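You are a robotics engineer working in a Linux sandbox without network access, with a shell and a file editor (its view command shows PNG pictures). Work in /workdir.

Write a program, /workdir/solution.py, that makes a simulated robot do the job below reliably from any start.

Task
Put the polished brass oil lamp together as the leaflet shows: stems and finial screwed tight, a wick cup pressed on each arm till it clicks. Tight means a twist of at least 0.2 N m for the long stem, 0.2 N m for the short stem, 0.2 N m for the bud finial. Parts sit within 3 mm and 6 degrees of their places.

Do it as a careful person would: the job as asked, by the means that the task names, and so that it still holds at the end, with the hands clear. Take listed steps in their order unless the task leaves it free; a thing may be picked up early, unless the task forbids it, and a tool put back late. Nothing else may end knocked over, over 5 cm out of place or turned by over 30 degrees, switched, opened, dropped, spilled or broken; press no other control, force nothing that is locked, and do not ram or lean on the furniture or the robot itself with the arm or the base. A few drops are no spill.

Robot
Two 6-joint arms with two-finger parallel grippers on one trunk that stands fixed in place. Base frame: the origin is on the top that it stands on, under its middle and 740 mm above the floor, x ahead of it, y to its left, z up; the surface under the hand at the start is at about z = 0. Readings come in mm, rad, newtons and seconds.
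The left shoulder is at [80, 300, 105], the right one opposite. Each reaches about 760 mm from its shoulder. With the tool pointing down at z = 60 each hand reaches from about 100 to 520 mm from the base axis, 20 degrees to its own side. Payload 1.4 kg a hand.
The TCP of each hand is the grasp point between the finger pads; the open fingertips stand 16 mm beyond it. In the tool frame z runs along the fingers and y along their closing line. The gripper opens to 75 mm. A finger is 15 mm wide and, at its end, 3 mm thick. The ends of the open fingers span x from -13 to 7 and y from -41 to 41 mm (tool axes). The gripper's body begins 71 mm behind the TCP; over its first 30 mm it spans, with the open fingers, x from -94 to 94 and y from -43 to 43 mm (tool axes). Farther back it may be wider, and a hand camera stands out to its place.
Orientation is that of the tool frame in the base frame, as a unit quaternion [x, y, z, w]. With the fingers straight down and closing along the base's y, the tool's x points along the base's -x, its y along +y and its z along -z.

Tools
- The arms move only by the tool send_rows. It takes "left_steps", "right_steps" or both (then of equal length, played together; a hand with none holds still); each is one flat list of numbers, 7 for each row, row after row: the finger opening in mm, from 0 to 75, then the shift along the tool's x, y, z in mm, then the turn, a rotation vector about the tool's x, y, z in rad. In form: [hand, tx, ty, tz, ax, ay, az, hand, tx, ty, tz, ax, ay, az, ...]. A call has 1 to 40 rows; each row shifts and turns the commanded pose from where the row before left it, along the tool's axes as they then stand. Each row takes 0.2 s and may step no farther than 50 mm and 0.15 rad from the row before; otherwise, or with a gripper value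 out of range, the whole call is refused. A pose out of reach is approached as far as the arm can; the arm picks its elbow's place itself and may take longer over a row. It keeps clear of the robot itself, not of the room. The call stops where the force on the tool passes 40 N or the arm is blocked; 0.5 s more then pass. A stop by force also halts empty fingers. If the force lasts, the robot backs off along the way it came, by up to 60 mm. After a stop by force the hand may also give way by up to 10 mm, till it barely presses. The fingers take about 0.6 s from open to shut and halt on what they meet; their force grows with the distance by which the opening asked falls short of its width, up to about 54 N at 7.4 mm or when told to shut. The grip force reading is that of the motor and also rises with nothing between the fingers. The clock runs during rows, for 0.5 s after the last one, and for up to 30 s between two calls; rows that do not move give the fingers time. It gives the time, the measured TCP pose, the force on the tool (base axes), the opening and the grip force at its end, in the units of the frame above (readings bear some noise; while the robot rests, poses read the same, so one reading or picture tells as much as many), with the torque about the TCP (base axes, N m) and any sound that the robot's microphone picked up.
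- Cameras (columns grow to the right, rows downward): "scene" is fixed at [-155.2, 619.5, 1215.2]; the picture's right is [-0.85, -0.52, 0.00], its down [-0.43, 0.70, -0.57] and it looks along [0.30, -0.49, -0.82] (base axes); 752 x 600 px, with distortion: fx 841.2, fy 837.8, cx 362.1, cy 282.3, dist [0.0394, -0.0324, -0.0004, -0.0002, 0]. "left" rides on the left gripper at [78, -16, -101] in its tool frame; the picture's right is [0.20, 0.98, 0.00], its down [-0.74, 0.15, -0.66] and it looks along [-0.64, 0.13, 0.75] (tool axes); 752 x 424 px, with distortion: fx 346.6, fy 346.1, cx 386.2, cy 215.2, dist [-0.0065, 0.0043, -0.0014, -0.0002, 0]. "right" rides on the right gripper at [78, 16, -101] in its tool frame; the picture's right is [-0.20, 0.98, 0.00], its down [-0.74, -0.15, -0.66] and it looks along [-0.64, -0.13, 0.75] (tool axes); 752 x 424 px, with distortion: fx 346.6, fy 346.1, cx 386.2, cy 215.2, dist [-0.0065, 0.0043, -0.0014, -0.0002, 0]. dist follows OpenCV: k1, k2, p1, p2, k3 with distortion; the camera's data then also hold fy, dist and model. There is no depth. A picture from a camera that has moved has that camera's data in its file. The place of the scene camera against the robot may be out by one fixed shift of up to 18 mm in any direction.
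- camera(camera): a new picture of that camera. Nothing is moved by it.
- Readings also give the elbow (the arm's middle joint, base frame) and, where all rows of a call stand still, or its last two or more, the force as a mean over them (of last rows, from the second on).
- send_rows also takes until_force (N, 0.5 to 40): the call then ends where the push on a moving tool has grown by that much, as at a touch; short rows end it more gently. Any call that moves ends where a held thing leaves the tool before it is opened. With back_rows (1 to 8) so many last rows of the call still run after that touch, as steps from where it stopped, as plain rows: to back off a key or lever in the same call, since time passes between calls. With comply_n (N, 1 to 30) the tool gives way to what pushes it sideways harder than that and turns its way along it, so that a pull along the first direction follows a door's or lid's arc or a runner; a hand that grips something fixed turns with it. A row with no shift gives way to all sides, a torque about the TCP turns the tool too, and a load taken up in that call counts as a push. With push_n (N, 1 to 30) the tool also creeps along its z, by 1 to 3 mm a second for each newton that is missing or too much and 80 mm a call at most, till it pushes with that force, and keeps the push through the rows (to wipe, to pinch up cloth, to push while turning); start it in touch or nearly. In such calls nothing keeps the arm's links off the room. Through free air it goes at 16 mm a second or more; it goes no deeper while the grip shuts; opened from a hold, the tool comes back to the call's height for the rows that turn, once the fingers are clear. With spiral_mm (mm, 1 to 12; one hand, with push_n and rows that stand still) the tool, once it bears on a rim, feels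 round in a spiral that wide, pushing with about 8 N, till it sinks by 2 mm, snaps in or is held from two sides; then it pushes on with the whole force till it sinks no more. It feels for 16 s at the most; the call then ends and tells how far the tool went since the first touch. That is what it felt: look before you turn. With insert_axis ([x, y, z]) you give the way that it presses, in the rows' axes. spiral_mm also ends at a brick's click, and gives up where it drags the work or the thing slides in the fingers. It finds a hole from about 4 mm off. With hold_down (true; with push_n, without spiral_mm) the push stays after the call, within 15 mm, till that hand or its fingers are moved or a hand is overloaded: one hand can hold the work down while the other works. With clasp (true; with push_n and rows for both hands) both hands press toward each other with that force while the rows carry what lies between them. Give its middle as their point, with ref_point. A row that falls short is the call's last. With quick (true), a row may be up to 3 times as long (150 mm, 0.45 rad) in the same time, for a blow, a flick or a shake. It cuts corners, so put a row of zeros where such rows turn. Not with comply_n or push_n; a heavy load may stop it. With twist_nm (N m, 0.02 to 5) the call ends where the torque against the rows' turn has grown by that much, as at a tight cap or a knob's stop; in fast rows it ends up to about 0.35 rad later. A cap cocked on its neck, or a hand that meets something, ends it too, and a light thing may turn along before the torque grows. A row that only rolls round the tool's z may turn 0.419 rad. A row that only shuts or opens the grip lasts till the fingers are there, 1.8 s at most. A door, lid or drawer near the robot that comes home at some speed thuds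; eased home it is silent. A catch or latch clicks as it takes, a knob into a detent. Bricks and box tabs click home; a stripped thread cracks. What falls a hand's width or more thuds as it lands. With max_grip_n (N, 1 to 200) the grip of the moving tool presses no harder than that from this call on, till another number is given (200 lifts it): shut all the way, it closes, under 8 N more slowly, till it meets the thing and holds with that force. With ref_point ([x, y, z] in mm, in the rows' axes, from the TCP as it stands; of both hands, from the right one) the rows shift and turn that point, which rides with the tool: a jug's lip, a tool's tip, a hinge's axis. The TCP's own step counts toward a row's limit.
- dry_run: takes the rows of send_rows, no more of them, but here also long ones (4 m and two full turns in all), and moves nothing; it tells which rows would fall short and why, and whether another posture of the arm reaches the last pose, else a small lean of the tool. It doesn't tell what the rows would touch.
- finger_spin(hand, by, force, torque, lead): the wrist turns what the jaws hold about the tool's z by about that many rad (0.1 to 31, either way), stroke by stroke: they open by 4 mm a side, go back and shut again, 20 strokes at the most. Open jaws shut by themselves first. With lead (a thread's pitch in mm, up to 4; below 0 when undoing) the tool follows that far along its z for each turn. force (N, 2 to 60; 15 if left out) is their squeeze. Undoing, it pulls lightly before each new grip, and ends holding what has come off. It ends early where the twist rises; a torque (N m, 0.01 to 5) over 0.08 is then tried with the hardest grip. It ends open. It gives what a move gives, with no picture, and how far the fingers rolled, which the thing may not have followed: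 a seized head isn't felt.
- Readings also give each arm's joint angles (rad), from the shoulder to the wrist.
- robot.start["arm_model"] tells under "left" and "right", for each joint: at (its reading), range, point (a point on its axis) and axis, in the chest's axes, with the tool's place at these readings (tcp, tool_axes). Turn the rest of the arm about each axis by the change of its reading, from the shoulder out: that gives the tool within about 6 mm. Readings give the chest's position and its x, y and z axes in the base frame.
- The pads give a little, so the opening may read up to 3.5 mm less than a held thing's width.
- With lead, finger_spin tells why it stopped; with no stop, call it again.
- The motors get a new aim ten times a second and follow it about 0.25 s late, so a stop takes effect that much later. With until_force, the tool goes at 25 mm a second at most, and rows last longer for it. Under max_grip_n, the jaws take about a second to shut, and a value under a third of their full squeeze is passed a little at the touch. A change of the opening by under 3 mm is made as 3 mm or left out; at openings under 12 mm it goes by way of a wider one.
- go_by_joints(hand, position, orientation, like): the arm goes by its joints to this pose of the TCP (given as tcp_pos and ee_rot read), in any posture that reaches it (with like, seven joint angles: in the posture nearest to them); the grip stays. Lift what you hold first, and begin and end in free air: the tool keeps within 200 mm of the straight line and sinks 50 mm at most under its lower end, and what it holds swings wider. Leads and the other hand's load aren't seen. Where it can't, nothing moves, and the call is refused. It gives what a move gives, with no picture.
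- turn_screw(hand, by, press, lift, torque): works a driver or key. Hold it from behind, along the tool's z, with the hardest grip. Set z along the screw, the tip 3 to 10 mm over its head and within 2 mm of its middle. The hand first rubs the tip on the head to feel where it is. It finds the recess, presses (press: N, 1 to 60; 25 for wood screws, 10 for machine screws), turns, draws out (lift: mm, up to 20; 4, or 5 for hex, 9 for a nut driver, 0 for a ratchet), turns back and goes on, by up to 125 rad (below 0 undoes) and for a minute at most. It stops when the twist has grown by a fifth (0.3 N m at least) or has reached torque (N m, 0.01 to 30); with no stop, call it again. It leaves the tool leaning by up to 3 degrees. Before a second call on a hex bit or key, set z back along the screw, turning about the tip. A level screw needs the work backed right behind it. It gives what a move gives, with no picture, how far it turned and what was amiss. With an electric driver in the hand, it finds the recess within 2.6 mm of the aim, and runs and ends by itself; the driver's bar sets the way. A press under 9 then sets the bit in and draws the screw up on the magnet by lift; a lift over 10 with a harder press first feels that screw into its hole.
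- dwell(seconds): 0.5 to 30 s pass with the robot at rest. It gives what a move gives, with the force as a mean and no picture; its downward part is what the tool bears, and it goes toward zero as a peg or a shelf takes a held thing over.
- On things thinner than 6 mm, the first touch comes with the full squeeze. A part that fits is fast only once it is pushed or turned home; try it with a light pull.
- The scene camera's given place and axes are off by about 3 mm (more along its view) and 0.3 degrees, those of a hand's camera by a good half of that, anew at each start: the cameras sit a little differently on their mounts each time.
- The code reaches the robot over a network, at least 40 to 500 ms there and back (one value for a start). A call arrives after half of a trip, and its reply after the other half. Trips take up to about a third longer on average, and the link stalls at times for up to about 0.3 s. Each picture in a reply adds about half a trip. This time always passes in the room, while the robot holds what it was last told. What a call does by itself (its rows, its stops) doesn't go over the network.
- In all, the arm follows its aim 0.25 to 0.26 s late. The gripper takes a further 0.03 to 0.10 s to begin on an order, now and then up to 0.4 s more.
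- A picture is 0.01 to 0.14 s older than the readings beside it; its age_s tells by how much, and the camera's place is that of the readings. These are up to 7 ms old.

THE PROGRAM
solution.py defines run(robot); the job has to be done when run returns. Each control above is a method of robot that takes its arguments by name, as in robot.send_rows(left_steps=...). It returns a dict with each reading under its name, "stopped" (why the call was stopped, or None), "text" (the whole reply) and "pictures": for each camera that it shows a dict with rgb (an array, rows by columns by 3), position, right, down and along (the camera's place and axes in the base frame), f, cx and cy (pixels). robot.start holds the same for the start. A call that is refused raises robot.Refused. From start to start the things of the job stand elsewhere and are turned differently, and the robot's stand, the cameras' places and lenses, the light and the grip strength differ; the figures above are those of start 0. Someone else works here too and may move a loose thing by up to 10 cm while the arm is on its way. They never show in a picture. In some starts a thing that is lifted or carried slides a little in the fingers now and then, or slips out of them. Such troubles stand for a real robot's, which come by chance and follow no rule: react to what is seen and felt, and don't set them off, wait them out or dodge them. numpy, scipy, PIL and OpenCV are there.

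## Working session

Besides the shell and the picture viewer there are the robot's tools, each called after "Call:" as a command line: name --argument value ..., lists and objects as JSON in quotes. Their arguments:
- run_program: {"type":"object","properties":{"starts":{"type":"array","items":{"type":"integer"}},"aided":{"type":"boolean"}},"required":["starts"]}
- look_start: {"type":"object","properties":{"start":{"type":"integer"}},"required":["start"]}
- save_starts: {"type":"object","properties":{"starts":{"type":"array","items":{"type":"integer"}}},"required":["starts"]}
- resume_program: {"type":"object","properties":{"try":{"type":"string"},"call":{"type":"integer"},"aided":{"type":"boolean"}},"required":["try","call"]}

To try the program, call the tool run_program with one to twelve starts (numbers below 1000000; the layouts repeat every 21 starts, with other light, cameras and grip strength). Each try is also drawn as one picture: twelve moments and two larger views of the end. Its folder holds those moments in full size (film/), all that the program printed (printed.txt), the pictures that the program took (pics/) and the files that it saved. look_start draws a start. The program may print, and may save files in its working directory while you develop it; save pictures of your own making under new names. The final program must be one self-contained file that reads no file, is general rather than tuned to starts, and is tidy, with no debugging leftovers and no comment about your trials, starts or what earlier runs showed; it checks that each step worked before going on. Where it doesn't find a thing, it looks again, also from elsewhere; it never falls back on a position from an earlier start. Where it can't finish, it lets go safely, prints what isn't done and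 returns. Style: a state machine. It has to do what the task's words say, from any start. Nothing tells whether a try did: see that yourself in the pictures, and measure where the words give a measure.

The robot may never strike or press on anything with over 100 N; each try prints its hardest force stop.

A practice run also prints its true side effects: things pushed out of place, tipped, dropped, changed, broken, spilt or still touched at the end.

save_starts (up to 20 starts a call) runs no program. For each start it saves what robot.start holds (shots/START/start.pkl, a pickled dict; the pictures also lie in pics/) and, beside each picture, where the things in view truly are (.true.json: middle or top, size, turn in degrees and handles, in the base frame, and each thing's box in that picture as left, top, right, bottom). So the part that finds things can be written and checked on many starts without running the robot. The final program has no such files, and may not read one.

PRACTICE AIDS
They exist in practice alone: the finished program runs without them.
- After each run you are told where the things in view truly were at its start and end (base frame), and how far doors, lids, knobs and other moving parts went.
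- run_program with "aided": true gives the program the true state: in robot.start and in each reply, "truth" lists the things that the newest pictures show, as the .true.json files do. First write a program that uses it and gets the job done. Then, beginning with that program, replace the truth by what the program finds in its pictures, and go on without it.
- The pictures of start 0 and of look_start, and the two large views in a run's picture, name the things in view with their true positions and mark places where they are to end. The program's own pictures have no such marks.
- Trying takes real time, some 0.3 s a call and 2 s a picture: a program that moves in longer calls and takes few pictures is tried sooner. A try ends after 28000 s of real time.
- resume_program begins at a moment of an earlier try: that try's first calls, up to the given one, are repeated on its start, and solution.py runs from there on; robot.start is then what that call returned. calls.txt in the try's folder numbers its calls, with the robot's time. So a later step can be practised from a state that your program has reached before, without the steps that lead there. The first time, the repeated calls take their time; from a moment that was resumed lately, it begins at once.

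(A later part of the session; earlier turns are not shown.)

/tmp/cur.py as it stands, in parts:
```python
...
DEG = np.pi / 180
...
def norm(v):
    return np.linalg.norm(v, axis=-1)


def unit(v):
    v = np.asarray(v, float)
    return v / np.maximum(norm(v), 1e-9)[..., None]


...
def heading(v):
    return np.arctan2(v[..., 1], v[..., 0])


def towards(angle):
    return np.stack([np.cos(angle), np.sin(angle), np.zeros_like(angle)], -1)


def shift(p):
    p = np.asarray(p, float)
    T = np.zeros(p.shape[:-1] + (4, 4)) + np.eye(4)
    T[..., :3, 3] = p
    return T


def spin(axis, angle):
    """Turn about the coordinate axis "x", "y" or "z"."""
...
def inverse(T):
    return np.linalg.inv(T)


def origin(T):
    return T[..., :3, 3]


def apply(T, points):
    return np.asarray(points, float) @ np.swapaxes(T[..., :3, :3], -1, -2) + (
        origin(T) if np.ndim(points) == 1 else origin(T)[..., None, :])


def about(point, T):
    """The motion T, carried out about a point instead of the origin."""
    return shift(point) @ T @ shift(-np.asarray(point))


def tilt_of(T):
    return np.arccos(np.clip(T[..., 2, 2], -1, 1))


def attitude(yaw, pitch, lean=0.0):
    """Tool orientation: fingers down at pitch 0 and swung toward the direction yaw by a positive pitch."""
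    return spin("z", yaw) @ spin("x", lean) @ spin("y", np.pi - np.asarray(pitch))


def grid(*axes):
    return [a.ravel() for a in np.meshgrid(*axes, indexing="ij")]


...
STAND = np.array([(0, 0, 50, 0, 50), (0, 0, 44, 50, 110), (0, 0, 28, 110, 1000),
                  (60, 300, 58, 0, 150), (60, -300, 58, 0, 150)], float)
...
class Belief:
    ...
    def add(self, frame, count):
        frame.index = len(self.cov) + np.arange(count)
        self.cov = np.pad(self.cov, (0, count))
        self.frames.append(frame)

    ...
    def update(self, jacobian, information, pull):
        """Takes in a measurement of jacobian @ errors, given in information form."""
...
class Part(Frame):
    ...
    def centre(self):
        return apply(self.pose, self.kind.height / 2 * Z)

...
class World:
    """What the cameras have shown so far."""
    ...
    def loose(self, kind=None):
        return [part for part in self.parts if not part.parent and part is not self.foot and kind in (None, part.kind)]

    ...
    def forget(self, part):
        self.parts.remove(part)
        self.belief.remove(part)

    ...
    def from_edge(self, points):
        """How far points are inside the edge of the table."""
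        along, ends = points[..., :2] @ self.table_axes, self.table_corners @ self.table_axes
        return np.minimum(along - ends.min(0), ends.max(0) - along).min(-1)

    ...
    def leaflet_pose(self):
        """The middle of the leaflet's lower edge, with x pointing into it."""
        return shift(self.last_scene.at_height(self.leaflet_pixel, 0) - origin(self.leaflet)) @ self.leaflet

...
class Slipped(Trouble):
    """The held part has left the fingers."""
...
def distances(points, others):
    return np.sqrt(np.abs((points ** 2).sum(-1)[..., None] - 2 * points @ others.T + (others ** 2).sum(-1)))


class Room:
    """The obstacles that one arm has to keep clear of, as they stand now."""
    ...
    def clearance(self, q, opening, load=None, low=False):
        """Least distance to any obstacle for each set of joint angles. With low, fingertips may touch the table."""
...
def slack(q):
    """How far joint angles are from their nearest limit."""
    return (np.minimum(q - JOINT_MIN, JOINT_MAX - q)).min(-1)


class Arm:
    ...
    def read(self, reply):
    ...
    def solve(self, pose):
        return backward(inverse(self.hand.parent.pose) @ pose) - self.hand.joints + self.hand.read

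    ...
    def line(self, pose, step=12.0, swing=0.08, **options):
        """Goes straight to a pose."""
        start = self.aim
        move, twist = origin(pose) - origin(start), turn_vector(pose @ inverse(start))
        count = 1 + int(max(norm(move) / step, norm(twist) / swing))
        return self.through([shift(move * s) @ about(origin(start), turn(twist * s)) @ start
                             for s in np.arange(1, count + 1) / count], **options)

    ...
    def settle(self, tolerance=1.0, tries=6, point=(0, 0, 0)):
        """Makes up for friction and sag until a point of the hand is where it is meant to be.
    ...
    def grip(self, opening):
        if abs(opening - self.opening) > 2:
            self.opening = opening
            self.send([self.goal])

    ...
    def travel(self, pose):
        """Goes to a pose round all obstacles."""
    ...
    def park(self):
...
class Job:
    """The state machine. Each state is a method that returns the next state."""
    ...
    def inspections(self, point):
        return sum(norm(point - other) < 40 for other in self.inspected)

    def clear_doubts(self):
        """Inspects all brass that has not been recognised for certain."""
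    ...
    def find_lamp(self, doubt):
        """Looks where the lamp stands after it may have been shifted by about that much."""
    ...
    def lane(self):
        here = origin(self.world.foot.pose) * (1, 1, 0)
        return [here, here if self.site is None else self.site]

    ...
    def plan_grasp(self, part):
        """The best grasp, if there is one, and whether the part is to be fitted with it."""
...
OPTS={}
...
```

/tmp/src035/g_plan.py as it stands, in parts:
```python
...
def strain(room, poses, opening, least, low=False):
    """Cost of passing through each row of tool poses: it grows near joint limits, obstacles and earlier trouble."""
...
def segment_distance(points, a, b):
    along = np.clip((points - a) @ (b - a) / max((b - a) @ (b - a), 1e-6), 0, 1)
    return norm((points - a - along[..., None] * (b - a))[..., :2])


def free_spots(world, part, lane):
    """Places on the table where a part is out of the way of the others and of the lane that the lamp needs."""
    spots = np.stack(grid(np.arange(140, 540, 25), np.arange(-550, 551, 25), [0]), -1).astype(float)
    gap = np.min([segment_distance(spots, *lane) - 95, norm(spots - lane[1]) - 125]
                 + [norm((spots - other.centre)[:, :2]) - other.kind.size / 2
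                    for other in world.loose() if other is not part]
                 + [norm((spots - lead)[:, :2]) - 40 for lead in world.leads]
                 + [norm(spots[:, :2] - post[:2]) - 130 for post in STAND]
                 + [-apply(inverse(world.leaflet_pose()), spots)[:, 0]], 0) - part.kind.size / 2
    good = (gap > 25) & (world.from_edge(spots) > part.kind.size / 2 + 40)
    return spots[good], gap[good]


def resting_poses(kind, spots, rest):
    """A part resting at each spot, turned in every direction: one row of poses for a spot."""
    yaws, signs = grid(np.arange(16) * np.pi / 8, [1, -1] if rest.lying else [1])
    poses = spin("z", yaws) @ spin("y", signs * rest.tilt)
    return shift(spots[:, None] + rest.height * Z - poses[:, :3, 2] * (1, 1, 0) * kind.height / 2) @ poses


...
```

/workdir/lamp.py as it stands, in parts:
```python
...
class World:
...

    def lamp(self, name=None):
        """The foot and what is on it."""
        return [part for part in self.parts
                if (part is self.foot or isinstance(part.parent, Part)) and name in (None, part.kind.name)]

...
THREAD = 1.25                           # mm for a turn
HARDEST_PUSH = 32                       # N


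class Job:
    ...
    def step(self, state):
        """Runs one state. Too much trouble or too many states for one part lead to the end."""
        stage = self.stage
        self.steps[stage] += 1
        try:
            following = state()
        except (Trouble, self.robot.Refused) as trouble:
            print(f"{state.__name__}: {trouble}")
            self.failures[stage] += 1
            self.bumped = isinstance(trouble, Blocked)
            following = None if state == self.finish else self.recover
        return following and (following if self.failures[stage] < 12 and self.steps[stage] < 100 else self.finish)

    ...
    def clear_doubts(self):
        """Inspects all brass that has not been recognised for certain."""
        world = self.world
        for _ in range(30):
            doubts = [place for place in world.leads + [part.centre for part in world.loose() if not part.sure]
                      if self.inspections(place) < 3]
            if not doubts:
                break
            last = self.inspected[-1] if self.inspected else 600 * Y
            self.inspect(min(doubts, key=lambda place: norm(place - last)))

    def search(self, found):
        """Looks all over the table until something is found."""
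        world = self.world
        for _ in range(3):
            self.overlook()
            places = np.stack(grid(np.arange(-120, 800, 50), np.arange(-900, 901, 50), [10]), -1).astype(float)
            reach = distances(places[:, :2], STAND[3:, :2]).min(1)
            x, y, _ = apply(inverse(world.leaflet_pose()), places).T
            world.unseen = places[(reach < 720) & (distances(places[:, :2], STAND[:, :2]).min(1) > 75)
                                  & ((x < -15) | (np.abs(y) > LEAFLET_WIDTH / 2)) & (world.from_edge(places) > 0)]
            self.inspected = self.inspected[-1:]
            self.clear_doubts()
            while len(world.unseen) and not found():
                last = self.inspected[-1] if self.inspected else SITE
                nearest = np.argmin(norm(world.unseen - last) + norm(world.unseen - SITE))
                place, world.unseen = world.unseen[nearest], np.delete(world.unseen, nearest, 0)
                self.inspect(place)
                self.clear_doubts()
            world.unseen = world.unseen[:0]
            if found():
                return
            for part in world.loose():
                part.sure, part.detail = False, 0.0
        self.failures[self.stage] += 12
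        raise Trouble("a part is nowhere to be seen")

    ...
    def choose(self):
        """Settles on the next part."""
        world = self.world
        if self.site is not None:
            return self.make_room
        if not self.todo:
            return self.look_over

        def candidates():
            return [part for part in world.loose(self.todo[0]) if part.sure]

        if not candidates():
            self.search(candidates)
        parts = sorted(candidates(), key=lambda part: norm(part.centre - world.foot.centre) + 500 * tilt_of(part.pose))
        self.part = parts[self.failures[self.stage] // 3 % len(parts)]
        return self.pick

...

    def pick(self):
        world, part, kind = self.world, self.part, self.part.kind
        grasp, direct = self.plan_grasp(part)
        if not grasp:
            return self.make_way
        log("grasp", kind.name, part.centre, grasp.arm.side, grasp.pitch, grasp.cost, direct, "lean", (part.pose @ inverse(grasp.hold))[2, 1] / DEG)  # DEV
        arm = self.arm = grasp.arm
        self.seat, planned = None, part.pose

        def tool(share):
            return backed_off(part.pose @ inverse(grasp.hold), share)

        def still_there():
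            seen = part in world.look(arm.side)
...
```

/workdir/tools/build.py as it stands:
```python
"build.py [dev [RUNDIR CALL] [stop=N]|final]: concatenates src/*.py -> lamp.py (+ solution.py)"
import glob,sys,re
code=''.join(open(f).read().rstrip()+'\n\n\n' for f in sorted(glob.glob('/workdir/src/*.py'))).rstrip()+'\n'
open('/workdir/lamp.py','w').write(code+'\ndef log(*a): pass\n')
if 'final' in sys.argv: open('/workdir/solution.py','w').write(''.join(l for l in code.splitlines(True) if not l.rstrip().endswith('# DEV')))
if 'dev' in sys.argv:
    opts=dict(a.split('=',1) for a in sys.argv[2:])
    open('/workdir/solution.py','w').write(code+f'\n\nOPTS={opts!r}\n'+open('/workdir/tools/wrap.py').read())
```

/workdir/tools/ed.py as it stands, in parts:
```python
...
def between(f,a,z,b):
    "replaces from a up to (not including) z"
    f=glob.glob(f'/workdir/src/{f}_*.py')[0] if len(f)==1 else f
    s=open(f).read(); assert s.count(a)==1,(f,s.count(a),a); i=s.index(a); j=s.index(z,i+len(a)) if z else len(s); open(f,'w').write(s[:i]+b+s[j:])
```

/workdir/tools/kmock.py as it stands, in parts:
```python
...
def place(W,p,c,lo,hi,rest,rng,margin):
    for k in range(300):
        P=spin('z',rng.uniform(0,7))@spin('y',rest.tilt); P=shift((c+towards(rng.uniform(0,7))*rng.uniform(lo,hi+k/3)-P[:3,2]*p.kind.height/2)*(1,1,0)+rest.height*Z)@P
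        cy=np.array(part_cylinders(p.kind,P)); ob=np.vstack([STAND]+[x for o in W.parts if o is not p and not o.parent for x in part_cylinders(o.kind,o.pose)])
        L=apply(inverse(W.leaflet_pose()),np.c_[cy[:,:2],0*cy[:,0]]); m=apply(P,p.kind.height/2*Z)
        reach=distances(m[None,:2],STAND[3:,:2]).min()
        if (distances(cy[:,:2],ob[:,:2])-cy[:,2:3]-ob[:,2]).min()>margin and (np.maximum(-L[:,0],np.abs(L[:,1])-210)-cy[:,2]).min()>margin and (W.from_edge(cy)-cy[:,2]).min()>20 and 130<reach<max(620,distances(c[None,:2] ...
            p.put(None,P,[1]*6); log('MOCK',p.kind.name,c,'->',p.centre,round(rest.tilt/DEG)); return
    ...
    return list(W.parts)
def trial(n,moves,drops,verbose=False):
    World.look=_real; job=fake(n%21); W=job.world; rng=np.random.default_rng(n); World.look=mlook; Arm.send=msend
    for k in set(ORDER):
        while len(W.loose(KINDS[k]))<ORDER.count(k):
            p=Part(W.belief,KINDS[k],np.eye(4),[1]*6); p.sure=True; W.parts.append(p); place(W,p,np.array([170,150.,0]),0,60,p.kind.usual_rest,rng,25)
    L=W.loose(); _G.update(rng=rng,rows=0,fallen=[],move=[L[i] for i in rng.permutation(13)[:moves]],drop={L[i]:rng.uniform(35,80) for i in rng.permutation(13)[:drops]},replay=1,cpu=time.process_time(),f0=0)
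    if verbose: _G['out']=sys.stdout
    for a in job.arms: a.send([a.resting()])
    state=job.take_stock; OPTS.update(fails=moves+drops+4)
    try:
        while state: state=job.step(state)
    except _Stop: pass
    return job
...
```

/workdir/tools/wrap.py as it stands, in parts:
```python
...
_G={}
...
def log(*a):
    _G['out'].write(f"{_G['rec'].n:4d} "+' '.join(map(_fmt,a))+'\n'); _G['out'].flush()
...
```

View /workdir/my/m1.png

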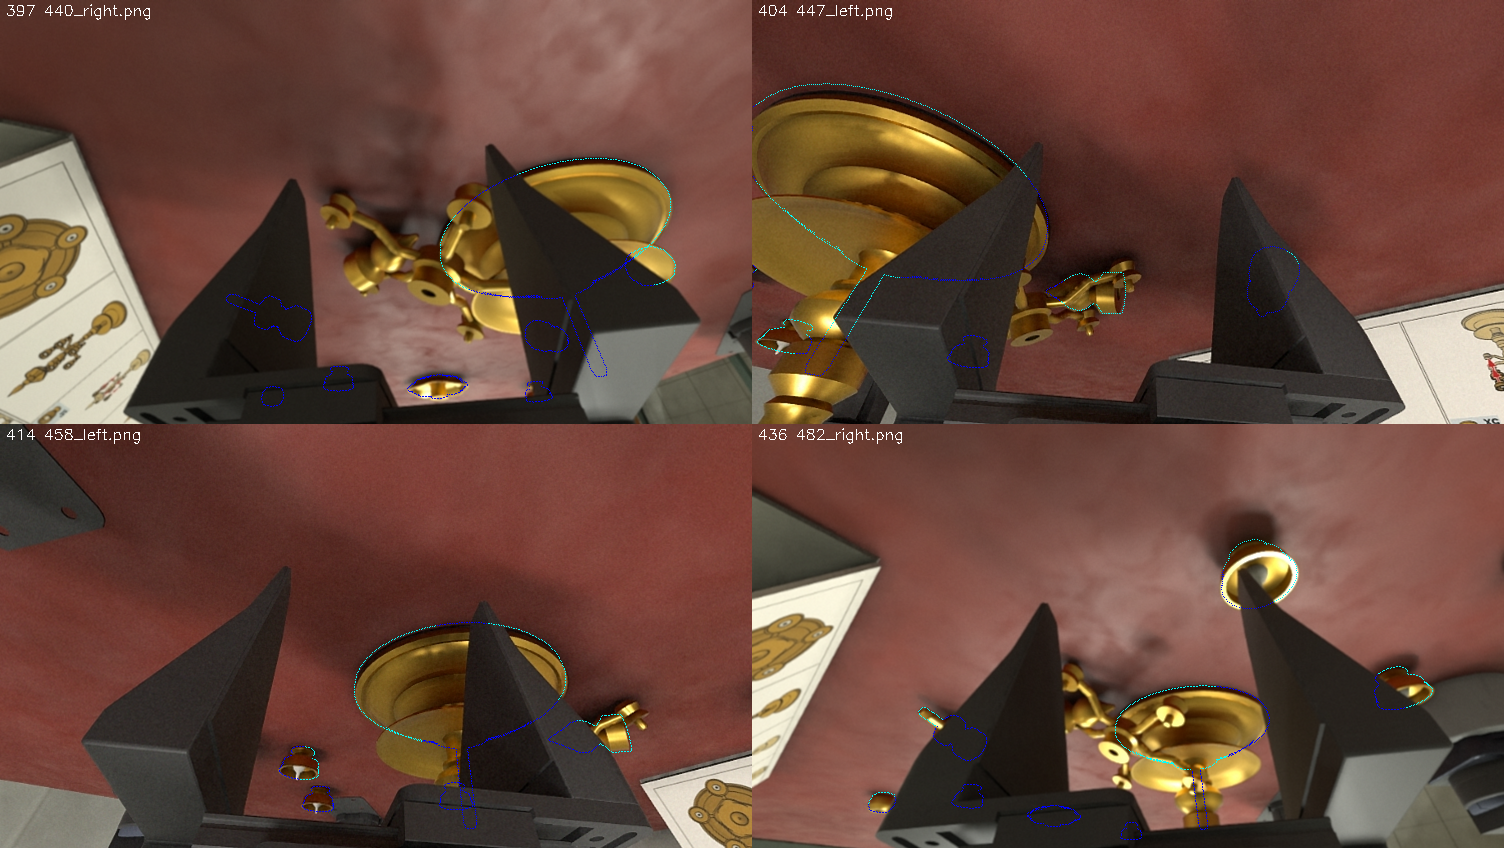

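```bash
cd /workdir && cp -r src /tmp/src036b && tools/e <<'E'
sub('e','''    def lamp(self, name=None):''','''    def doubts(self):
        """Places of brass that has not been recognised for certain."""
        return self.leads + [part.centre for part in self.loose() if not part.sure]

    def lamp(self, name=None):''')
sub('h','''        world = self.world
        for _ in range(30):
            doubts = [place for place in world.leads + [part.centre for part in world.loose() if not part.sure]
                      if self.inspections(place) < 3]
''','''        for _ in range(30):
            doubts = [place for place in self.world.doubts() if self.inspections(place) < 3]
''')
sub('h','''        """Looks all over the table until something is found."""
        world = self.world
        for _ in range(3):
''','''        """Looks all over the table until something is found. If that isn't enough, heaps are pushed apart."""
        world = self.world
        for sweeps in (0, 4, 4):
''')
sub('h','''            self.clear_doubts()
            while len(world.unseen) and not found():''','''            self.clear_doubts()
            for _ in range(sweeps):
                if world.foot and world.doubts() and not found():
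                    self.sweep(self.rng.choice(world.doubts()), 65)
            while len(world.unseen) and not found():''')
sub('h','''        self.part = parts[self.failures[self.stage] // 3 % len(parts)]''','''        self.part = parts[self.failures[self.stage] // 5 % len(parts)]''')
sub('h','''        world, part, kind = self.world, self.part, self.part.kind
        grasp, direct = self.plan_grasp(part)
''','''        world, part, kind = self.world, self.part, self.part.kind
        if self.failures[self.stage] % 4 == 3:
            return self.shift_part
        grasp, direct = self.plan_grasp(part)
''')
sub('h','''    def pick(self):''','''    def shift_part(self):
        """Pushes a part that has given trouble again and again to another place."""
        self.failures[self.stage] += 1
        self.sweep(self.part.centre, self.part.kind.size / 2)
        return self.choose

    def sweep(self, place, radius):
        """Pushes what lies at a place slowly toward free ground, if a hand can do so, and looks at it again."""
        world = self.world
        heap = [part for part in world.loose() if norm(part.centre - place) < radius + 25]
        world.leads = [lead for lead in world.leads if norm(lead - place) > radius + 50]
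        spots = free_spots(world, heap, radius, self.lane())[0]
        (cost, tools), arm = min(((best_sweep(Room(arm, heap, alone=True), place, radius, spots), arm)
                                  for arm in self.arms), key=lambda way: way[0][0])
        log("sweep", place, radius, cost, arm.side, origin(tools[1]), origin(tools[-2]), tilt_of(tools[0]) / DEG)  # DEV
        if not np.isfinite(cost):
            return
        self.arm = arm
        arm.other.park()
        arm.opening = SWEEP_OPENING
        arm.travel(tools[0])
        arm.settle(2.5)
        for part in heap:
            world.forget(part)
        world.dropped.update(part.kind for part in heap)
        ahead = origin(tools[-2]) + radius * unit(origin(tools[-2] - tools[1]))
        try:
            for tool in tools[1:]:
                arm.line(tool, step=5)
            arm.park()
        finally:
            world.leads += [place, ahead * (1, 1, 0.5)]
            self.inspected = []
        self.find_lamp(15)
        self.clear_doubts()

    def pick(self):''')
sub('h','self.failures[stage] < 12 and self.steps[stage] < 100','self.failures[stage] < MOST_FAILURES and self.steps[stage] < 100')
sub('h','''        return following and (following if self.failures[stage] < MOST_FAILURES and self.steps[stage] < 100 else self.finish)''',
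'''        hopeless = self.failures[stage] >= MOST_FAILURES or self.steps[stage] >= MOST_STEPS
        return self.finish if following and hopeless else following''')
sub('h','self.failures[self.stage] += 12','self.failures[self.stage] += MOST_FAILURES')
sub('h','''HARDEST_PUSH = 32                       # N
''','''HARDEST_PUSH = 32                       # N
MOST_FAILURES, MOST_STEPS = 18, 120     # for one part
''')
between('g','def free_spots(','def resting_poses(','''def free_spots(world, without, radius, lane):
    """Places on the table where a thing of this radius is out of the way of the other parts and of the lane that
    the lamp needs, and how much room it has there."""
    spots = np.stack(grid(np.arange(140, 540, 25), np.arange(-550, 551, 25), [0]), -1).astype(float)
    gap = np.min([segment_distance(spots, *lane) - 95, norm(spots - lane[1]) - 125]
                 + [norm((spots - other.centre)[:, :2]) - other.kind.size / 2
                    for other in world.loose() if other not in without]
                 + [norm((spots - lead)[:, :2]) - 40 for lead in world.leads]
                 + [norm(spots[:, :2] - post[:2]) - 130 for post in STAND]
                 + [-apply(inverse(world.leaflet_pose()), spots)[:, 0]], 0) - radius
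    good = (gap > 25) & (world.from_edge(spots) > radius + 40)
    return spots[good], gap[good]


def best_sweep(room, place, radius, spots):
    """Cost and tool poses for pushing a thing of this radius with the fingertips toward the nearest of some spots."""
    way, aside, pitch = grid(np.arange(24) * 15 * DEG, np.arange(-60, 61, 20) * DEG, np.array([15, 30, 45]) * DEG)
    along = np.linspace(-radius - 28, 40, 6)
    steps = np.c_[[along[0], *along, along[-1] - 10], [80, *[21] * 6, 80]]
    points = place * (1, 1, 0) + towards(way)[:, None] * steps[:, :1] + steps[:, 1:] * Z
    tools = shift(points) @ attitude(heading(place - origin(room.arm.hand.parent.pose)) + aside, pitch)[:, None]
    still_to_go = distances(points[:, -2] + radius * towards(way), spots).min(1, initial=500)
    cost = strain(room, tools, SWEEP_OPENING, 1, low=True) + still_to_go / 20 + 2 * pitch
    return cost.min(), tools[cost.argmin()]


''')
sub('g','free_spots(world, part, lane)\n    poses','free_spots(world, [part], kind.size / 2, lane)\n    poses')
E
grep -n "def resting_poses" -B4 src/g_plan.py; cat >> tools/wrap.py <<'E'
# practice harness: drop=dish,ring,... lets these parts fall beside the lamp the first time they are carried to it
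_fit=Job.fit
def fit(self):
    arm,part=self.arm,self.part; done=_G.setdefault('let',set())
    if part.kind.name in OPTS.get('drop','').split(',') and part.kind.name not in done:
        done.add(part.kind.name); rng=np.random.default_rng(int(abs(part.centre[0])*1e4)); foot=origin(self.world.foot.pose)*(1,1,0); arm.other.park()
        for k in range(60):
            to=foot+towards(heading(part.centre-foot)+rng.normal(0,.5))*(70+k/2+rng.uniform(.25,.9)*part.kind.size/2)+rng.uniform(60,110)*Z
            base=origin(arm.hand.parent.pose); T=shift(to-part.centre)@about(part.centre,spin('z',heading(to-base)-heading(part.centre-base)+rng.normal(0,.3)))@arm.aim; q=arm.solve(T)
            if slack(q)>.05 and Room(arm).clearance(q[None],0,part)[0]>8:
                arm.travel(T); log('LET FALL',part.kind.name,to); arm.load=None; arm.grip(60); arm.grip(0); arm.load=part; raise Slipped('harness '+part.kind.name)
    return _fit(self)
Job.fit=fit
E
awk 'length>120{print FILENAME": "FNR}' src/*.py; timeout 500 python tools/kmock.py 0 4 2 3
```

```text
185-    cost = strain(room, tools, SWEEP_OPENING, 1, low=True) + still_to_go / 20 + 2 * pitch
186-    return cost.min(), tools[cost.argmin()]
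187-
188-
189:def resting_poses(kind, spots, rest):
src/h_job.py: 414
src/h_job.py: 628
0 OK puts 4 cpu 35 
1 OK puts 6 cpu 29 
2 OK puts 7 cpu 21 Traceback (most recent call last):
  File "/workdir/tools/kmock.py", line 49, in <module>
    job=trial(n,A[2],A[3],'v' in sys.argv); said=Counter(s for s in _G['said'] if 'not where' not in s and 'mock' not in s)
  File "/workdir/tools/kmock.py", line 41, in trial
    while state: state=job.step(state)
                       ~~~~~~~~^^^^^^^
  File "/tmp/cur.py", line 2491, in _step2
    return _step(self,state)
  File "/tmp/cur.py", line 1653, in step
    following = state()
  File "/tmp/cur.py", line 1976, in shift_part
    self.sweep(self.part.centre, self.part.kind.size / 2)
    ~~~~~~~~~~^^^^^^^^^^^^^^^^^^^^^^^^^^^^^^^^^^^^^^^^^^^
  File "/tmp/cur.py", line 1985, in sweep
    (cost, tools), arm = min(((best_sweep(Room(arm, heap, alone=True), place, radius, spots), arm)
                         ~~~^^^^^^^^^^^^^^^^^^^^^^^^^^^^^^^^^^^^^^^^^^^^^^^^^^^^^^^^^^^^^^^^^^^^^^
                              for arm in self.arms), key=lambda way: way[0][0])
                              ^^^^^^^^^^^^^^^^^^^^^^^^^^^^^^^^^^^^^^^^^^^^^^^^^
  File "/tmp/cur.py", line 1985, in <genexpr>
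    (cost, tools), arm = min(((best_sweep(Room(arm, heap, alone=True), place, radius, spots), arm)
                               ~~~~~~~~~~^^^^^^^^^^^^^^^^^^^^^^^^^^^^^^^^^^^^^^^^^^^^^^^^^^^
  File "/tmp/cur.py", line 1539, in best_sweep
    cost = strain(room, tools, SWEEP_OPENING, 1, low=True) + still_to_go / 20 + 2 * pitch
                               ^^^^^^^^^^^^^
NameError: name 'SWEEP_OPENING' is not defined
```

```bash
cd /workdir && tools/e <<'E'
sub('g','''STANDOFF = 42.0
''','''STANDOFF = 42.0
SWEEP_OPENING = 16                      # of the fingers when they push something along the table
''')
E
python - <<'E'
s=open('/workdir/tools/kmock.py').read()
s=s.replace("def trial(","""_forget=World.forget
def mforget(W,p):
    if World.look is mlook and not p.parent: _G['fallen'].append((p.kind,p.centre+70*unit((p.centre-W.foot.centre)*(1,1,0))))
    _forget(W,p)
World.forget=mforget
def trial(""",1)
open('/workdir/tools/kmock.py','w').write(s)
E
(timeout 540 python tools/kmock.py 3 12 2 3 > /tmp/k0.txt 2>&1 & timeout 540 python tools/kmock.py 12 21 2 3 > /tmp/k1.txt 2>&1; wait; cat /tmp/k0.txt /tmp/k1.txt)
```

```text
3 OK puts 5 cpu 29 
4 FAIL 10 ('ring', array([ 0.,  0., 12.]), 0) puts 6 cpu 20 {'the five-armed ring cannot be gripped where it lies': 5}
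5 OK puts 5 cpu 29 
6 OK puts 5 cpu 24 
7 OK puts 5 cpu 39 {'the wick cup cannot be gripped where it lies': 1}
8 OK puts 1 cpu 17 
9 OK puts 4 cpu 30 
10 OK puts 4 cpu 24 
11 OK puts 4 cpu 25 
12 OK puts 7 cpu 38 
13 OK puts 4 cpu 27 
14 OK puts 0 cpu 10 
15 OK puts 1 cpu 14 
16 OK puts 6 cpu 32 
17 OK puts 2 cpu 18 
18 OK puts 3 cpu 22 
19 OK puts 4 cpu 22 
20 OK puts 2 cpu 14 
```

```bash
cd /workdir && python tools/build.py dev drop=dish,ring,star,cup,short steps=120 calls=3200 && cp -r src /tmp/src037
```

```text
(no output)
```

Call:
run_program --starts '[0,1,3,6,9,10,14,20]' --aided true

```text
start 0: the program ran to its end; ended at 3112 s after 1532 calls; force stops 0; side effects: none; picture: runs/037_start0/film.png
truly, at the start (base frame, mm): lamp foot middle [322.0, 39.0, 46.0], turned -5.0 degrees; wide drip dish middle [280.0, 282.0, 10.0], turned -4.0 degrees; large bead middle [391.0, 246.0, 14.0], turned 72.0 degrees; five-armed ring middle [468.0, -250.0, 12.0], turned -15.0 degrees; small bead middle [521.0, 40.0, 10.0], turned 86.0 degrees; small star dish middle [494.0, 138.0, 11.0], turned 105.0 degrees; long stem middle [86.0, 106.0, 14.0], turned -46.0 degrees; short stem middle [291.0, -87.0, 13.0], turned -163.0 degrees; bud finial middle [456.0, -431.0, 13.0], turned -61.0 degrees; wick cup middle [321.0, -250.0, 11.0], turned 125.0 degrees; wick cup middle [146.0, -51.0, 11.0], turned 23.0 degrees; wick cup middle [225.0, -223.0, 11.0], turned -63.0 degrees; wick cup middle [366.0, -472.0, 11.0], turned 112.0 degrees; wick cup middle [299.0, -389.0, 11.0], turned 164.0 degrees; leaflet middle [689.0, -51.0, 133.0], turned -88.0 degrees
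truly, at the end (base frame, mm): lamp foot middle [265.0, 33.0, 46.0], turned -22.0 degrees; wide drip dish middle [265.0, 32.0, 44.0], turned -82.0 degrees; large bead middle [265.0, 33.0, 68.0], turned -68.0 degrees; five-armed ring middle [270.0, 30.0, 144.0], turned 55.0 degrees; small bead middle [266.0, 33.0, 166.0], turned 43.0 degrees; small star dish middle [265.0, 33.0, 225.0], turned 129.0 degrees; long stem middle [265.0, 33.0, 133.0], turned 137.0 degrees; short stem middle [265.0, 33.0, 210.0], turned 94.0 degrees; bud finial middle [265.0, 33.0, 263.0], turned -120.0 degrees; wick cup middle [319.0, 74.0, 157.0], turned -55.0 degrees; wick cup middle [321.0, -6.0, 157.0], turned -90.0 degrees; wick cup middle [243.0, 98.0, 157.0], turned -61.0 degrees; wick cup middle [197.0, 32.0, 157.0], turned -176.0 degrees; wick cup middle [245.0, -32.0, 157.0], turned -69.0 degrees
99 fit: harness dish
155 fit: the large bead slipped out of the fingers
359 fit: harness ring
966 pick: the star dish slipped out of the fingers
1243 fit: harness cup
1305 pick: the wick cup slipped out of the fingers
left 0 calls 1532 cpu 139 wall 2646

start 1: the program ran to its end; ended at 3137 s after 1700 calls; force stops 0; side effects: none; picture: runs/037_start1/film.png
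truly, at the start (base frame, mm): lamp foot middle [344.0, 129.0, 46.0], turned 51.0 degrees; wide drip dish middle [180.0, 504.0, 10.0], turned 9.0 degrees; large bead middle [188.0, 175.0, 14.0], turned -21.0 degrees; five-armed ring middle [427.0, -101.0, 12.0], turned 77.0 degrees; small bead middle [591.0, 453.0, 10.0], turned 58.0 degrees; small star dish middle [491.0, 359.0, 11.0], turned -112.0 degrees; long stem middle [271.0, 313.0, 14.0], turned 1.0 degrees; short stem middle [382.0, 424.0, 13.0], turned 75.0 degrees; bud finial middle [396.0, -274.0, 13.0], turned 66.0 degrees; wick cup middle [535.0, 174.0, 11.0], turned 78.0 degrees; wick cup middle [85.0, 96.0, 11.0], turned 14.0 degrees; wick cup middle [302.0, -70.0, 11.0], turned 1.0 degrees; wick cup middle [161.0, 57.0, 11.0], turned -149.0 degrees; wick cup middle [523.0, 52.0, 11.0], turned 44.0 degrees; leaflet middle [684.0, 200.0, 133.0], turned -90.0 degrees
truly, at the end (base frame, mm): lamp foot middle [286.0, -10.0, 46.0], turned 21.0 degrees; wide drip dish middle [287.0, -10.0, 44.0], turned -108.0 degrees; large bead middle [286.0, -9.0, 68.0], turned -161.0 degrees; five-armed ring middle [292.0, -5.0, 144.0], turned 124.0 degrees; small bead middle [286.0, -10.0, 166.0], turned 39.0 degrees; small star dish middle [286.0, -10.0, 225.0], turned 125.0 degrees; long stem middle [286.0, -10.0, 133.0], turned 113.0 degrees; short stem middle [286.0, -10.0, 210.0], turned 138.0 degrees; bud finial middle [286.0, -10.0, 263.0], turned -112.0 degrees; wick cup middle [343.0, 29.0, 157.0], turned -15.0 degrees; wick cup middle [268.0, 56.0, 157.0], turned 92.0 degrees; wick cup middle [263.0, -73.0, 157.0], turned 34.0 degrees; wick cup middle [340.0, -51.0, 157.0], turned -20.0 degrees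; wick cup middle [218.0, -6.0, 157.0], turned 44.0 degrees
86 slide_foot: the foot is not where it was seen
128 fit: harness dish
360 fit: harness ring
774 fit: harness short
988 fit: harness star
1001 pick: the star dish is not where it was seen
1010 pick: the star dish is not where it was seen
1086 pick: the star dish is not where it was seen
1430 fit: harness cup
left 0 calls 1700 cpu 136 wall 2696

start 3: the program ran to its end; ended at 1956 s after 1261 calls; force stops 0; side effects: none; picture: runs/037_start3/film.png
truly, at the start (base frame, mm): lamp foot middle [379.0, 219.0, 46.0], turned 177.0 degrees; wide drip dish middle [132.0, 494.0, 10.0], turned 88.0 degrees; large bead middle [242.0, 375.0, 14.0], turned 75.0 degrees; five-armed ring middle [454.0, -9.0, 12.0], turned 100.0 degrees; small bead middle [368.0, 357.0, 10.0], turned 23.0 degrees; small star dish middle [302.0, 520.0, 11.0], turned 119.0 degrees; long stem middle [493.0, 383.0, 14.0], turned -122.0 degrees; short stem middle [529.0, 519.0, 13.0], turned 161.0 degrees; bud finial middle [184.0, -150.0, 13.0], turned -123.0 degrees; wick cup middle [296.0, -21.0, 11.0], turned 5.0 degrees; wick cup middle [404.0, -186.0, 11.0], turned -117.0 degrees; wick cup middle [492.0, -279.0, 11.0], turned -76.0 degrees; wick cup middle [364.0, -249.0, 11.0], turned -15.0 degrees; leaflet middle [662.0, 242.0, 133.0], turned -93.0 degrees
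truly, at the end (base frame, mm): lamp foot middle [252.0, -2.0, 46.0], turned 135.0 degrees; wide drip dish middle [252.0, -2.0, 44.0], turned -74.0 degrees; large bead middle [252.0, -1.0, 68.0], turned -88.0 degrees; five-armed ring middle [257.0, 1.0, 144.0], turned 115.0 degrees; small bead middle [252.0, -2.0, 166.0], turned -106.0 degrees; small star dish middle [252.0, -1.0, 225.0], turned 46.0 degrees; short stem middle [252.0, -2.0, 210.0], turned 88.0 degrees; bud finial middle [252.0, -2.0, 263.0], turned -99.0 degrees; wick cup middle [219.0, -62.0, 157.0], turned -135.0 degrees; wick cup middle [313.0, 27.0, 157.0], turned -167.0 degrees; wick cup middle [184.0, 11.0, 157.0], turned 47.0 degrees
114 fit: harness dish
375 fit: harness ring
393 pick: the fingers did not get round the five-armed ring
408 pick: the fingers did not get round the five-armed ring
539 fit: harness short
717 fit: harness star
left 0 calls 1261 cpu 95 wall 2012

start 6: the program ran to its end; ended at 3340 s after 2012 calls; force stops 1, the hardest at 40 N; side effects: none; picture: runs/037_start6/film.png
truly, at the start (base frame, mm): lamp foot middle [379.0, 196.0, 46.0], turned -8.0 degrees; wide drip dish middle [307.0, 479.0, 10.0], turned 111.0 degrees; large bead middle [527.0, 285.0, 14.0], turned -51.0 degrees; five-armed ring middle [379.0, -21.0, 12.0], turned -92.0 degrees; small bead middle [522.0, 362.0, 10.0], turned -80.0 degrees; small star dish middle [462.0, 476.0, 11.0], turned -115.0 degrees; long stem middle [155.0, 61.0, 14.0], turned -169.0 degrees; short stem middle [166.0, 187.0, 13.0], turned 39.0 degrees; bud finial middle [258.0, 34.0, 13.0], turned -51.0 degrees; wick cup middle [542.0, 72.0, 11.0], turned 64.0 degrees; wick cup middle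 [255.0, 115.0, 11.0], turned 85.0 degrees; wick cup middle [429.0, -185.0, 11.0], turned 45.0 degrees; wick cup middle [132.0, -66.0, 11.0], turned -70.0 degrees; leaflet middle [692.0, 167.0, 133.0], turned -90.0 degrees
truly, at the end (base frame, mm): lamp foot middle [281.0, -26.0, 46.0], turned -41.0 degrees; wide drip dish middle [281.0, -26.0, 44.0], turned -2.0 degrees; large bead middle [280.0, -25.0, 68.0], turned 155.0 degrees; five-armed ring middle [275.0, -25.0, 144.0], turned -101.0 degrees; small bead middle [281.0, -25.0, 166.0], turned 67.0 degrees; small star dish middle [281.0, -26.0, 225.0], turned -172.0 degrees; long stem middle [281.0, -26.0, 133.0], turned 124.0 degrees; short stem middle [281.0, -26.0, 210.0], turned 107.0 degrees; bud finial middle [281.0, -26.0, 263.0], turned 117.0 degrees; wick cup middle [248.0, -86.0, 157.0], turned 121.0 degrees; wick cup middle [327.0, -76.0, 157.0], turned 102.0 degrees; wick cup middle [272.0, 42.0, 157.0], turned 5.0 degrees; wick cup middle [214.0, -13.0, 157.0], turned 50.0 degrees; wick cup middle [342.0, 3.0, 157.0], turned -110.0 degrees
133 fit: harness dish
604 pick: stopped in row 1 (left hand): the force on the tool passed its limit at 40 N (the readings are from after the stop); the commanded pose is now the measured one
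859 put_down: the drip dish slipped out of the fingers
1126 fit: harness ring
1223 fit: harness short
1426 fit: harness star
1740 fit: harness cup
left 0 calls 2012 cpu 206 wall 3342

start 9: the program ran to its end; ended at 3713 s after 1814 calls; force stops 0; side effects: none; picture: runs/037_start9/film.png
truly, at the start (base frame, mm): lamp foot middle [342.0, 70.0, 46.0], turned 176.0 degrees; wide drip dish middle [241.0, 375.0, 10.0], turned -86.0 degrees; large bead middle [416.0, 438.0, 14.0], turned -102.0 degrees; five-armed ring middle [440.0, -213.0, 12.0], turned 83.0 degrees; small bead middle [204.0, 165.0, 10.0], turned -8.0 degrees; small star dish middle [530.0, 286.0, 11.0], turned 174.0 degrees; long stem middle [390.0, 246.0, 14.0], turned 123.0 degrees; short stem middle [546.0, 44.0, 13.0], turned -134.0 degrees; bud finial middle [261.0, -322.0, 13.0], turned -127.0 degrees; wick cup middle [191.0, -397.0, 11.0], turned 128.0 degrees; wick cup middle [192.0, 89.0, 11.0], turned 52.0 degrees; wick cup middle [131.0, -115.0, 11.0], turned 175.0 degrees; wick cup middle [207.0, -57.0, 11.0], turned 175.0 degrees; wick cup middle [522.0, -388.0, 11.0], turned -137.0 degrees; leaflet middle [698.0, -9.0, 133.0], turned -90.0 degrees
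truly, at the end (base frame, mm): lamp foot middle [282.0, -9.0, 46.0], turned 170.0 degrees; wide drip dish middle [282.0, -9.0, 44.0], turned -122.0 degrees; large bead middle [282.0, -8.0, 68.0], turned -123.0 degrees; five-armed ring middle [288.0, -13.0, 144.0], turned 53.0 degrees; small bead middle [282.0, -8.0, 166.0], turned -30.0 degrees; small star dish middle [281.0, 78.0, 12.0], turned -72.0 degrees; long stem middle [282.0, -9.0, 133.0], turned 96.0 degrees; short stem middle [282.0, -9.0, 210.0], turned 105.0 degrees; bud finial middle [261.0, -322.0, 13.0], turned -127.0 degrees; wick cup middle [191.0, -397.0, 11.0], turned 128.0 degrees; wick cup middle [192.0, 89.0, 11.0], turned 52.0 degrees; wick cup middle [131.0, -115.0, 11.0], turned 175.0 degrees; wick cup middle [235.0, -203.0, 11.0], turned 174.0 degrees; wick cup middle [522.0, -388.0, 11.0], turned -137.0 degrees
96 fit: harness dish
133 pick: the large bead is not where it was seen
343 fit: harness ring
590 fit: harness star
610 pick: the fingers did not get round the star dish
618 pick: the star dish is not where it was seen
877 pick: the star dish is not where it was seen
889 pick: the star dish is not where it was seen
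904 pick: the star dish is not where it was seen
1170 pick: the star dish is not where it was seen
1187 pick: the fingers did not get round the star dish
1194 pick: the star dish is not where it was seen
1465 pick: the star dish is not where it was seen
1503 pick: the star dish is not where it was seen
1761 pick: the star dish is not where it was seen
1775 pick: the star dish is not where it was seen
1811 pick: the star dish is not where it was seen
1811 Not done: star dish, bud finial, wick cup, wick cup, wick cup, wick cup, wick cup
left 7 calls 1814 cpu 166 wall 2477

start 10: the program ran to its end; ended at 4541 s after 2541 calls; force stops 0; side effects: none; picture: runs/037_start10/film.png
truly, at the start (base frame, mm): lamp foot middle [436.0, 39.0, 46.0], turned 96.0 degrees; wide drip dish middle [265.0, 383.0, 10.0], turned 92.0 degrees; large bead middle [455.0, 177.0, 14.0], turned -31.0 degrees; five-armed ring middle [447.0, -211.0, 12.0], turned -16.0 degrees; small bead middle [414.0, 259.0, 10.0], turned 132.0 degrees; small star dish middle [467.0, 348.0, 11.0], turned 107.0 degrees; long stem middle [249.0, 110.0, 14.0], turned -155.0 degrees; short stem middle [348.0, 179.0, 13.0], turned 176.0 degrees; wick cup middle [428.0, -79.0, 11.0], turned 4.0 degrees; wick cup middle [222.0, 40.0, 11.0], turned -176.0 degrees; wick cup middle [238.0, -124.0, 11.0], turned 129.0 degrees; wick cup middle [229.0, -41.0, 11.0], turned -75.0 degrees; wick cup middle [254.0, -343.0, 11.0], turned 145.0 degrees; leaflet middle [676.0, 103.0, 133.0], turned -86.0 degrees
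truly, at the end (base frame, mm): lamp foot middle [288.0, -10.0, 46.0], turned 7.0 degrees; wide drip dish middle [289.0, -10.0, 44.0], turned 62.0 degrees; small star dish middle [289.0, -10.0, 225.0], turned 122.0 degrees; bud finial middle [288.0, -10.0, 263.0], turned -144.0 degrees; wick cup middle [274.0, 56.0, 157.0], turned 137.0 degrees
152 fit: harness dish
191 pick: the drip dish is not where it was seen
483 pick: the drip dish slipped out of the fingers
671 fit: the long stem slipped out of the fingers
798 fit: harness ring
1364 fit: harness star
1718 fit: harness cup
1875 pick: the wick cup slipped out of the fingers
2539 choose: a part is nowhere to be seen
2539 Not done: wick cup
left 1 calls 2541 cpu 206 wall 3532

start 14: the program ran to its end; ended at 2863 s after 1681 calls; force stops 0; side effects: none; picture: runs/037_start14/film.png
truly, at the start (base frame, mm): lamp foot middle [343.0, 29.0, 46.0], turned -1.0 degrees; wide drip dish middle [203.0, 415.0, 10.0], turned -46.0 degrees; large bead middle [406.0, 179.0, 14.0], turned -177.0 degrees; five-armed ring middle [367.0, -201.0, 12.0], turned -29.0 degrees; small bead middle [340.0, 191.0, 10.0], turned 112.0 degrees; small star dish middle [405.0, 289.0, 11.0], turned 71.0 degrees; long stem middle [335.0, 527.0, 14.0], turned -100.0 degrees; short stem middle [475.0, 54.0, 13.0], turned 50.0 degrees; bud finial middle [544.0, -318.0, 13.0], turned 84.0 degrees; wick cup middle [552.0, -143.0, 11.0], turned -15.0 degrees; wick cup middle [293.0, -367.0, 11.0], turned -33.0 degrees; wick cup middle [176.0, -92.0, 11.0], turned 107.0 degrees; wick cup middle [513.0, -16.0, 11.0], turned 154.0 degrees; wick cup middle [241.0, 201.0, 11.0], turned 104.0 degrees; leaflet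 middle [664.0, 143.0, 133.0], turned -88.0 degrees
truly, at the end (base frame, mm): lamp foot middle [282.0, 0.0, 46.0], turned -4.0 degrees; wide drip dish middle [283.0, 0.0, 44.0], turned -104.0 degrees; large bead middle [282.0, 0.0, 68.0], turned 158.0 degrees; five-armed ring middle [287.0, -4.0, 144.0], turned 52.0 degrees; small bead middle [282.0, 1.0, 166.0], turned 28.0 degrees; small star dish middle [282.0, 0.0, 225.0], turned 54.0 degrees; long stem middle [282.0, 0.0, 133.0], turned 88.0 degrees; short stem middle [282.0, 0.0, 210.0], turned 112.0 degrees; bud finial middle [282.0, 0.0, 263.0], turned -115.0 degrees; wick cup middle [214.0, 2.0, 157.0], turned -2.0 degrees; wick cup middle [336.0, -42.0, 157.0], turned 146.0 degrees; wick cup middle [338.0, 38.0, 157.0], turned -86.0 degrees; wick cup middle [263.0, 65.0, 157.0], turned 121.0 degrees; wick cup middle [259.0, -64.0, 157.0], turned 113.0 degrees
80 fit: harness dish
325 fit: harness ring
332 pick: the five-armed ring is not where it was seen
779 fit: harness short
959 fit: harness star
1381 fit: harness cup
1496 fit: row 9 (row 9: the arm can't take that pose from this posture; short by 5.0 mm and 0.017 rad)
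left 0 calls 1681 cpu 145 wall 2546

start 20: the program ran to its end; ended at 1899 s after 1298 calls; force stops 0; side effects: none; picture: runs/037_start20/film.png
truly, at the start (base frame, mm): lamp foot middle [394.0, 117.0, 46.0], turned 26.0 degrees; wide drip dish middle [395.0, 438.0, 10.0], turned -132.0 degrees; large bead middle [703.0, 197.0, 14.0], turned 157.0 degrees; five-armed ring middle [289.0, -120.0, 12.0], turned -133.0 degrees; small bead middle [614.0, 398.0, 10.0], turned -104.0 degrees; small star dish middle [661.0, 306.0, 11.0], turned 125.0 degrees; long stem middle [497.0, 280.0, 14.0], turned 66.0 degrees; short stem middle [493.0, -7.0, 13.0], turned -137.0 degrees; bud finial middle [-18.0, -104.0, 13.0], turned -156.0 degrees; wick cup middle [86.0, -136.0, 11.0], turned -40.0 degrees; wick cup middle [90.0, 117.0, 11.0], turned -134.0 degrees; wick cup middle [343.0, 296.0, 11.0], turned 167.0 degrees; wick cup middle [120.0, 49.0, 11.0], turned -30.0 degrees; wick cup middle [163.0, -276.0, 11.0], turned 0.0 degrees; leaflet middle [654.0, -98.0, 133.0], turned -136.0 degrees
truly, at the end (base frame, mm): lamp foot middle [271.0, 8.0, 46.0], turned 24.0 degrees; wide drip dish middle [270.0, 8.0, 44.0], turned 164.0 degrees; large bead middle [270.0, 9.0, 68.0], turned 90.0 degrees; five-armed ring middle [270.0, 15.0, 144.0], turned -172.0 degrees; small bead middle [271.0, 9.0, 166.0], turned 6.0 degrees; small star dish middle [271.0, 9.0, 225.0], turned 45.0 degrees; long stem middle [271.0, 8.0, 133.0], turned 131.0 degrees; short stem middle [271.0, 8.0, 210.0], turned 99.0 degrees; bud finial middle [271.0, 8.0, 263.0], turned -109.0 degrees; wick cup middle [261.0, 76.0, 157.0], turned -7.0 degrees; wick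 cup middle [239.0, -52.0, 157.0], turned 167.0 degrees; wick cup middle [318.0, -40.0, 157.0], turned 92.0 degrees; wick cup middle [332.0, 38.0, 157.0], turned -7.0 degrees; wick cup middle [204.0, 20.0, 157.0], turned 89.0 degrees
103 fit: harness dish
340 fit: harness ring
349 pick: the five-armed ring is not where it was seen
360 pick: the five-armed ring is not where it was seen
614 fit: harness star
995 fit: harness cup
1116 pick: the wick cup slipped out of the fingers
left 0 calls 1298 cpu 90 wall 2002
```

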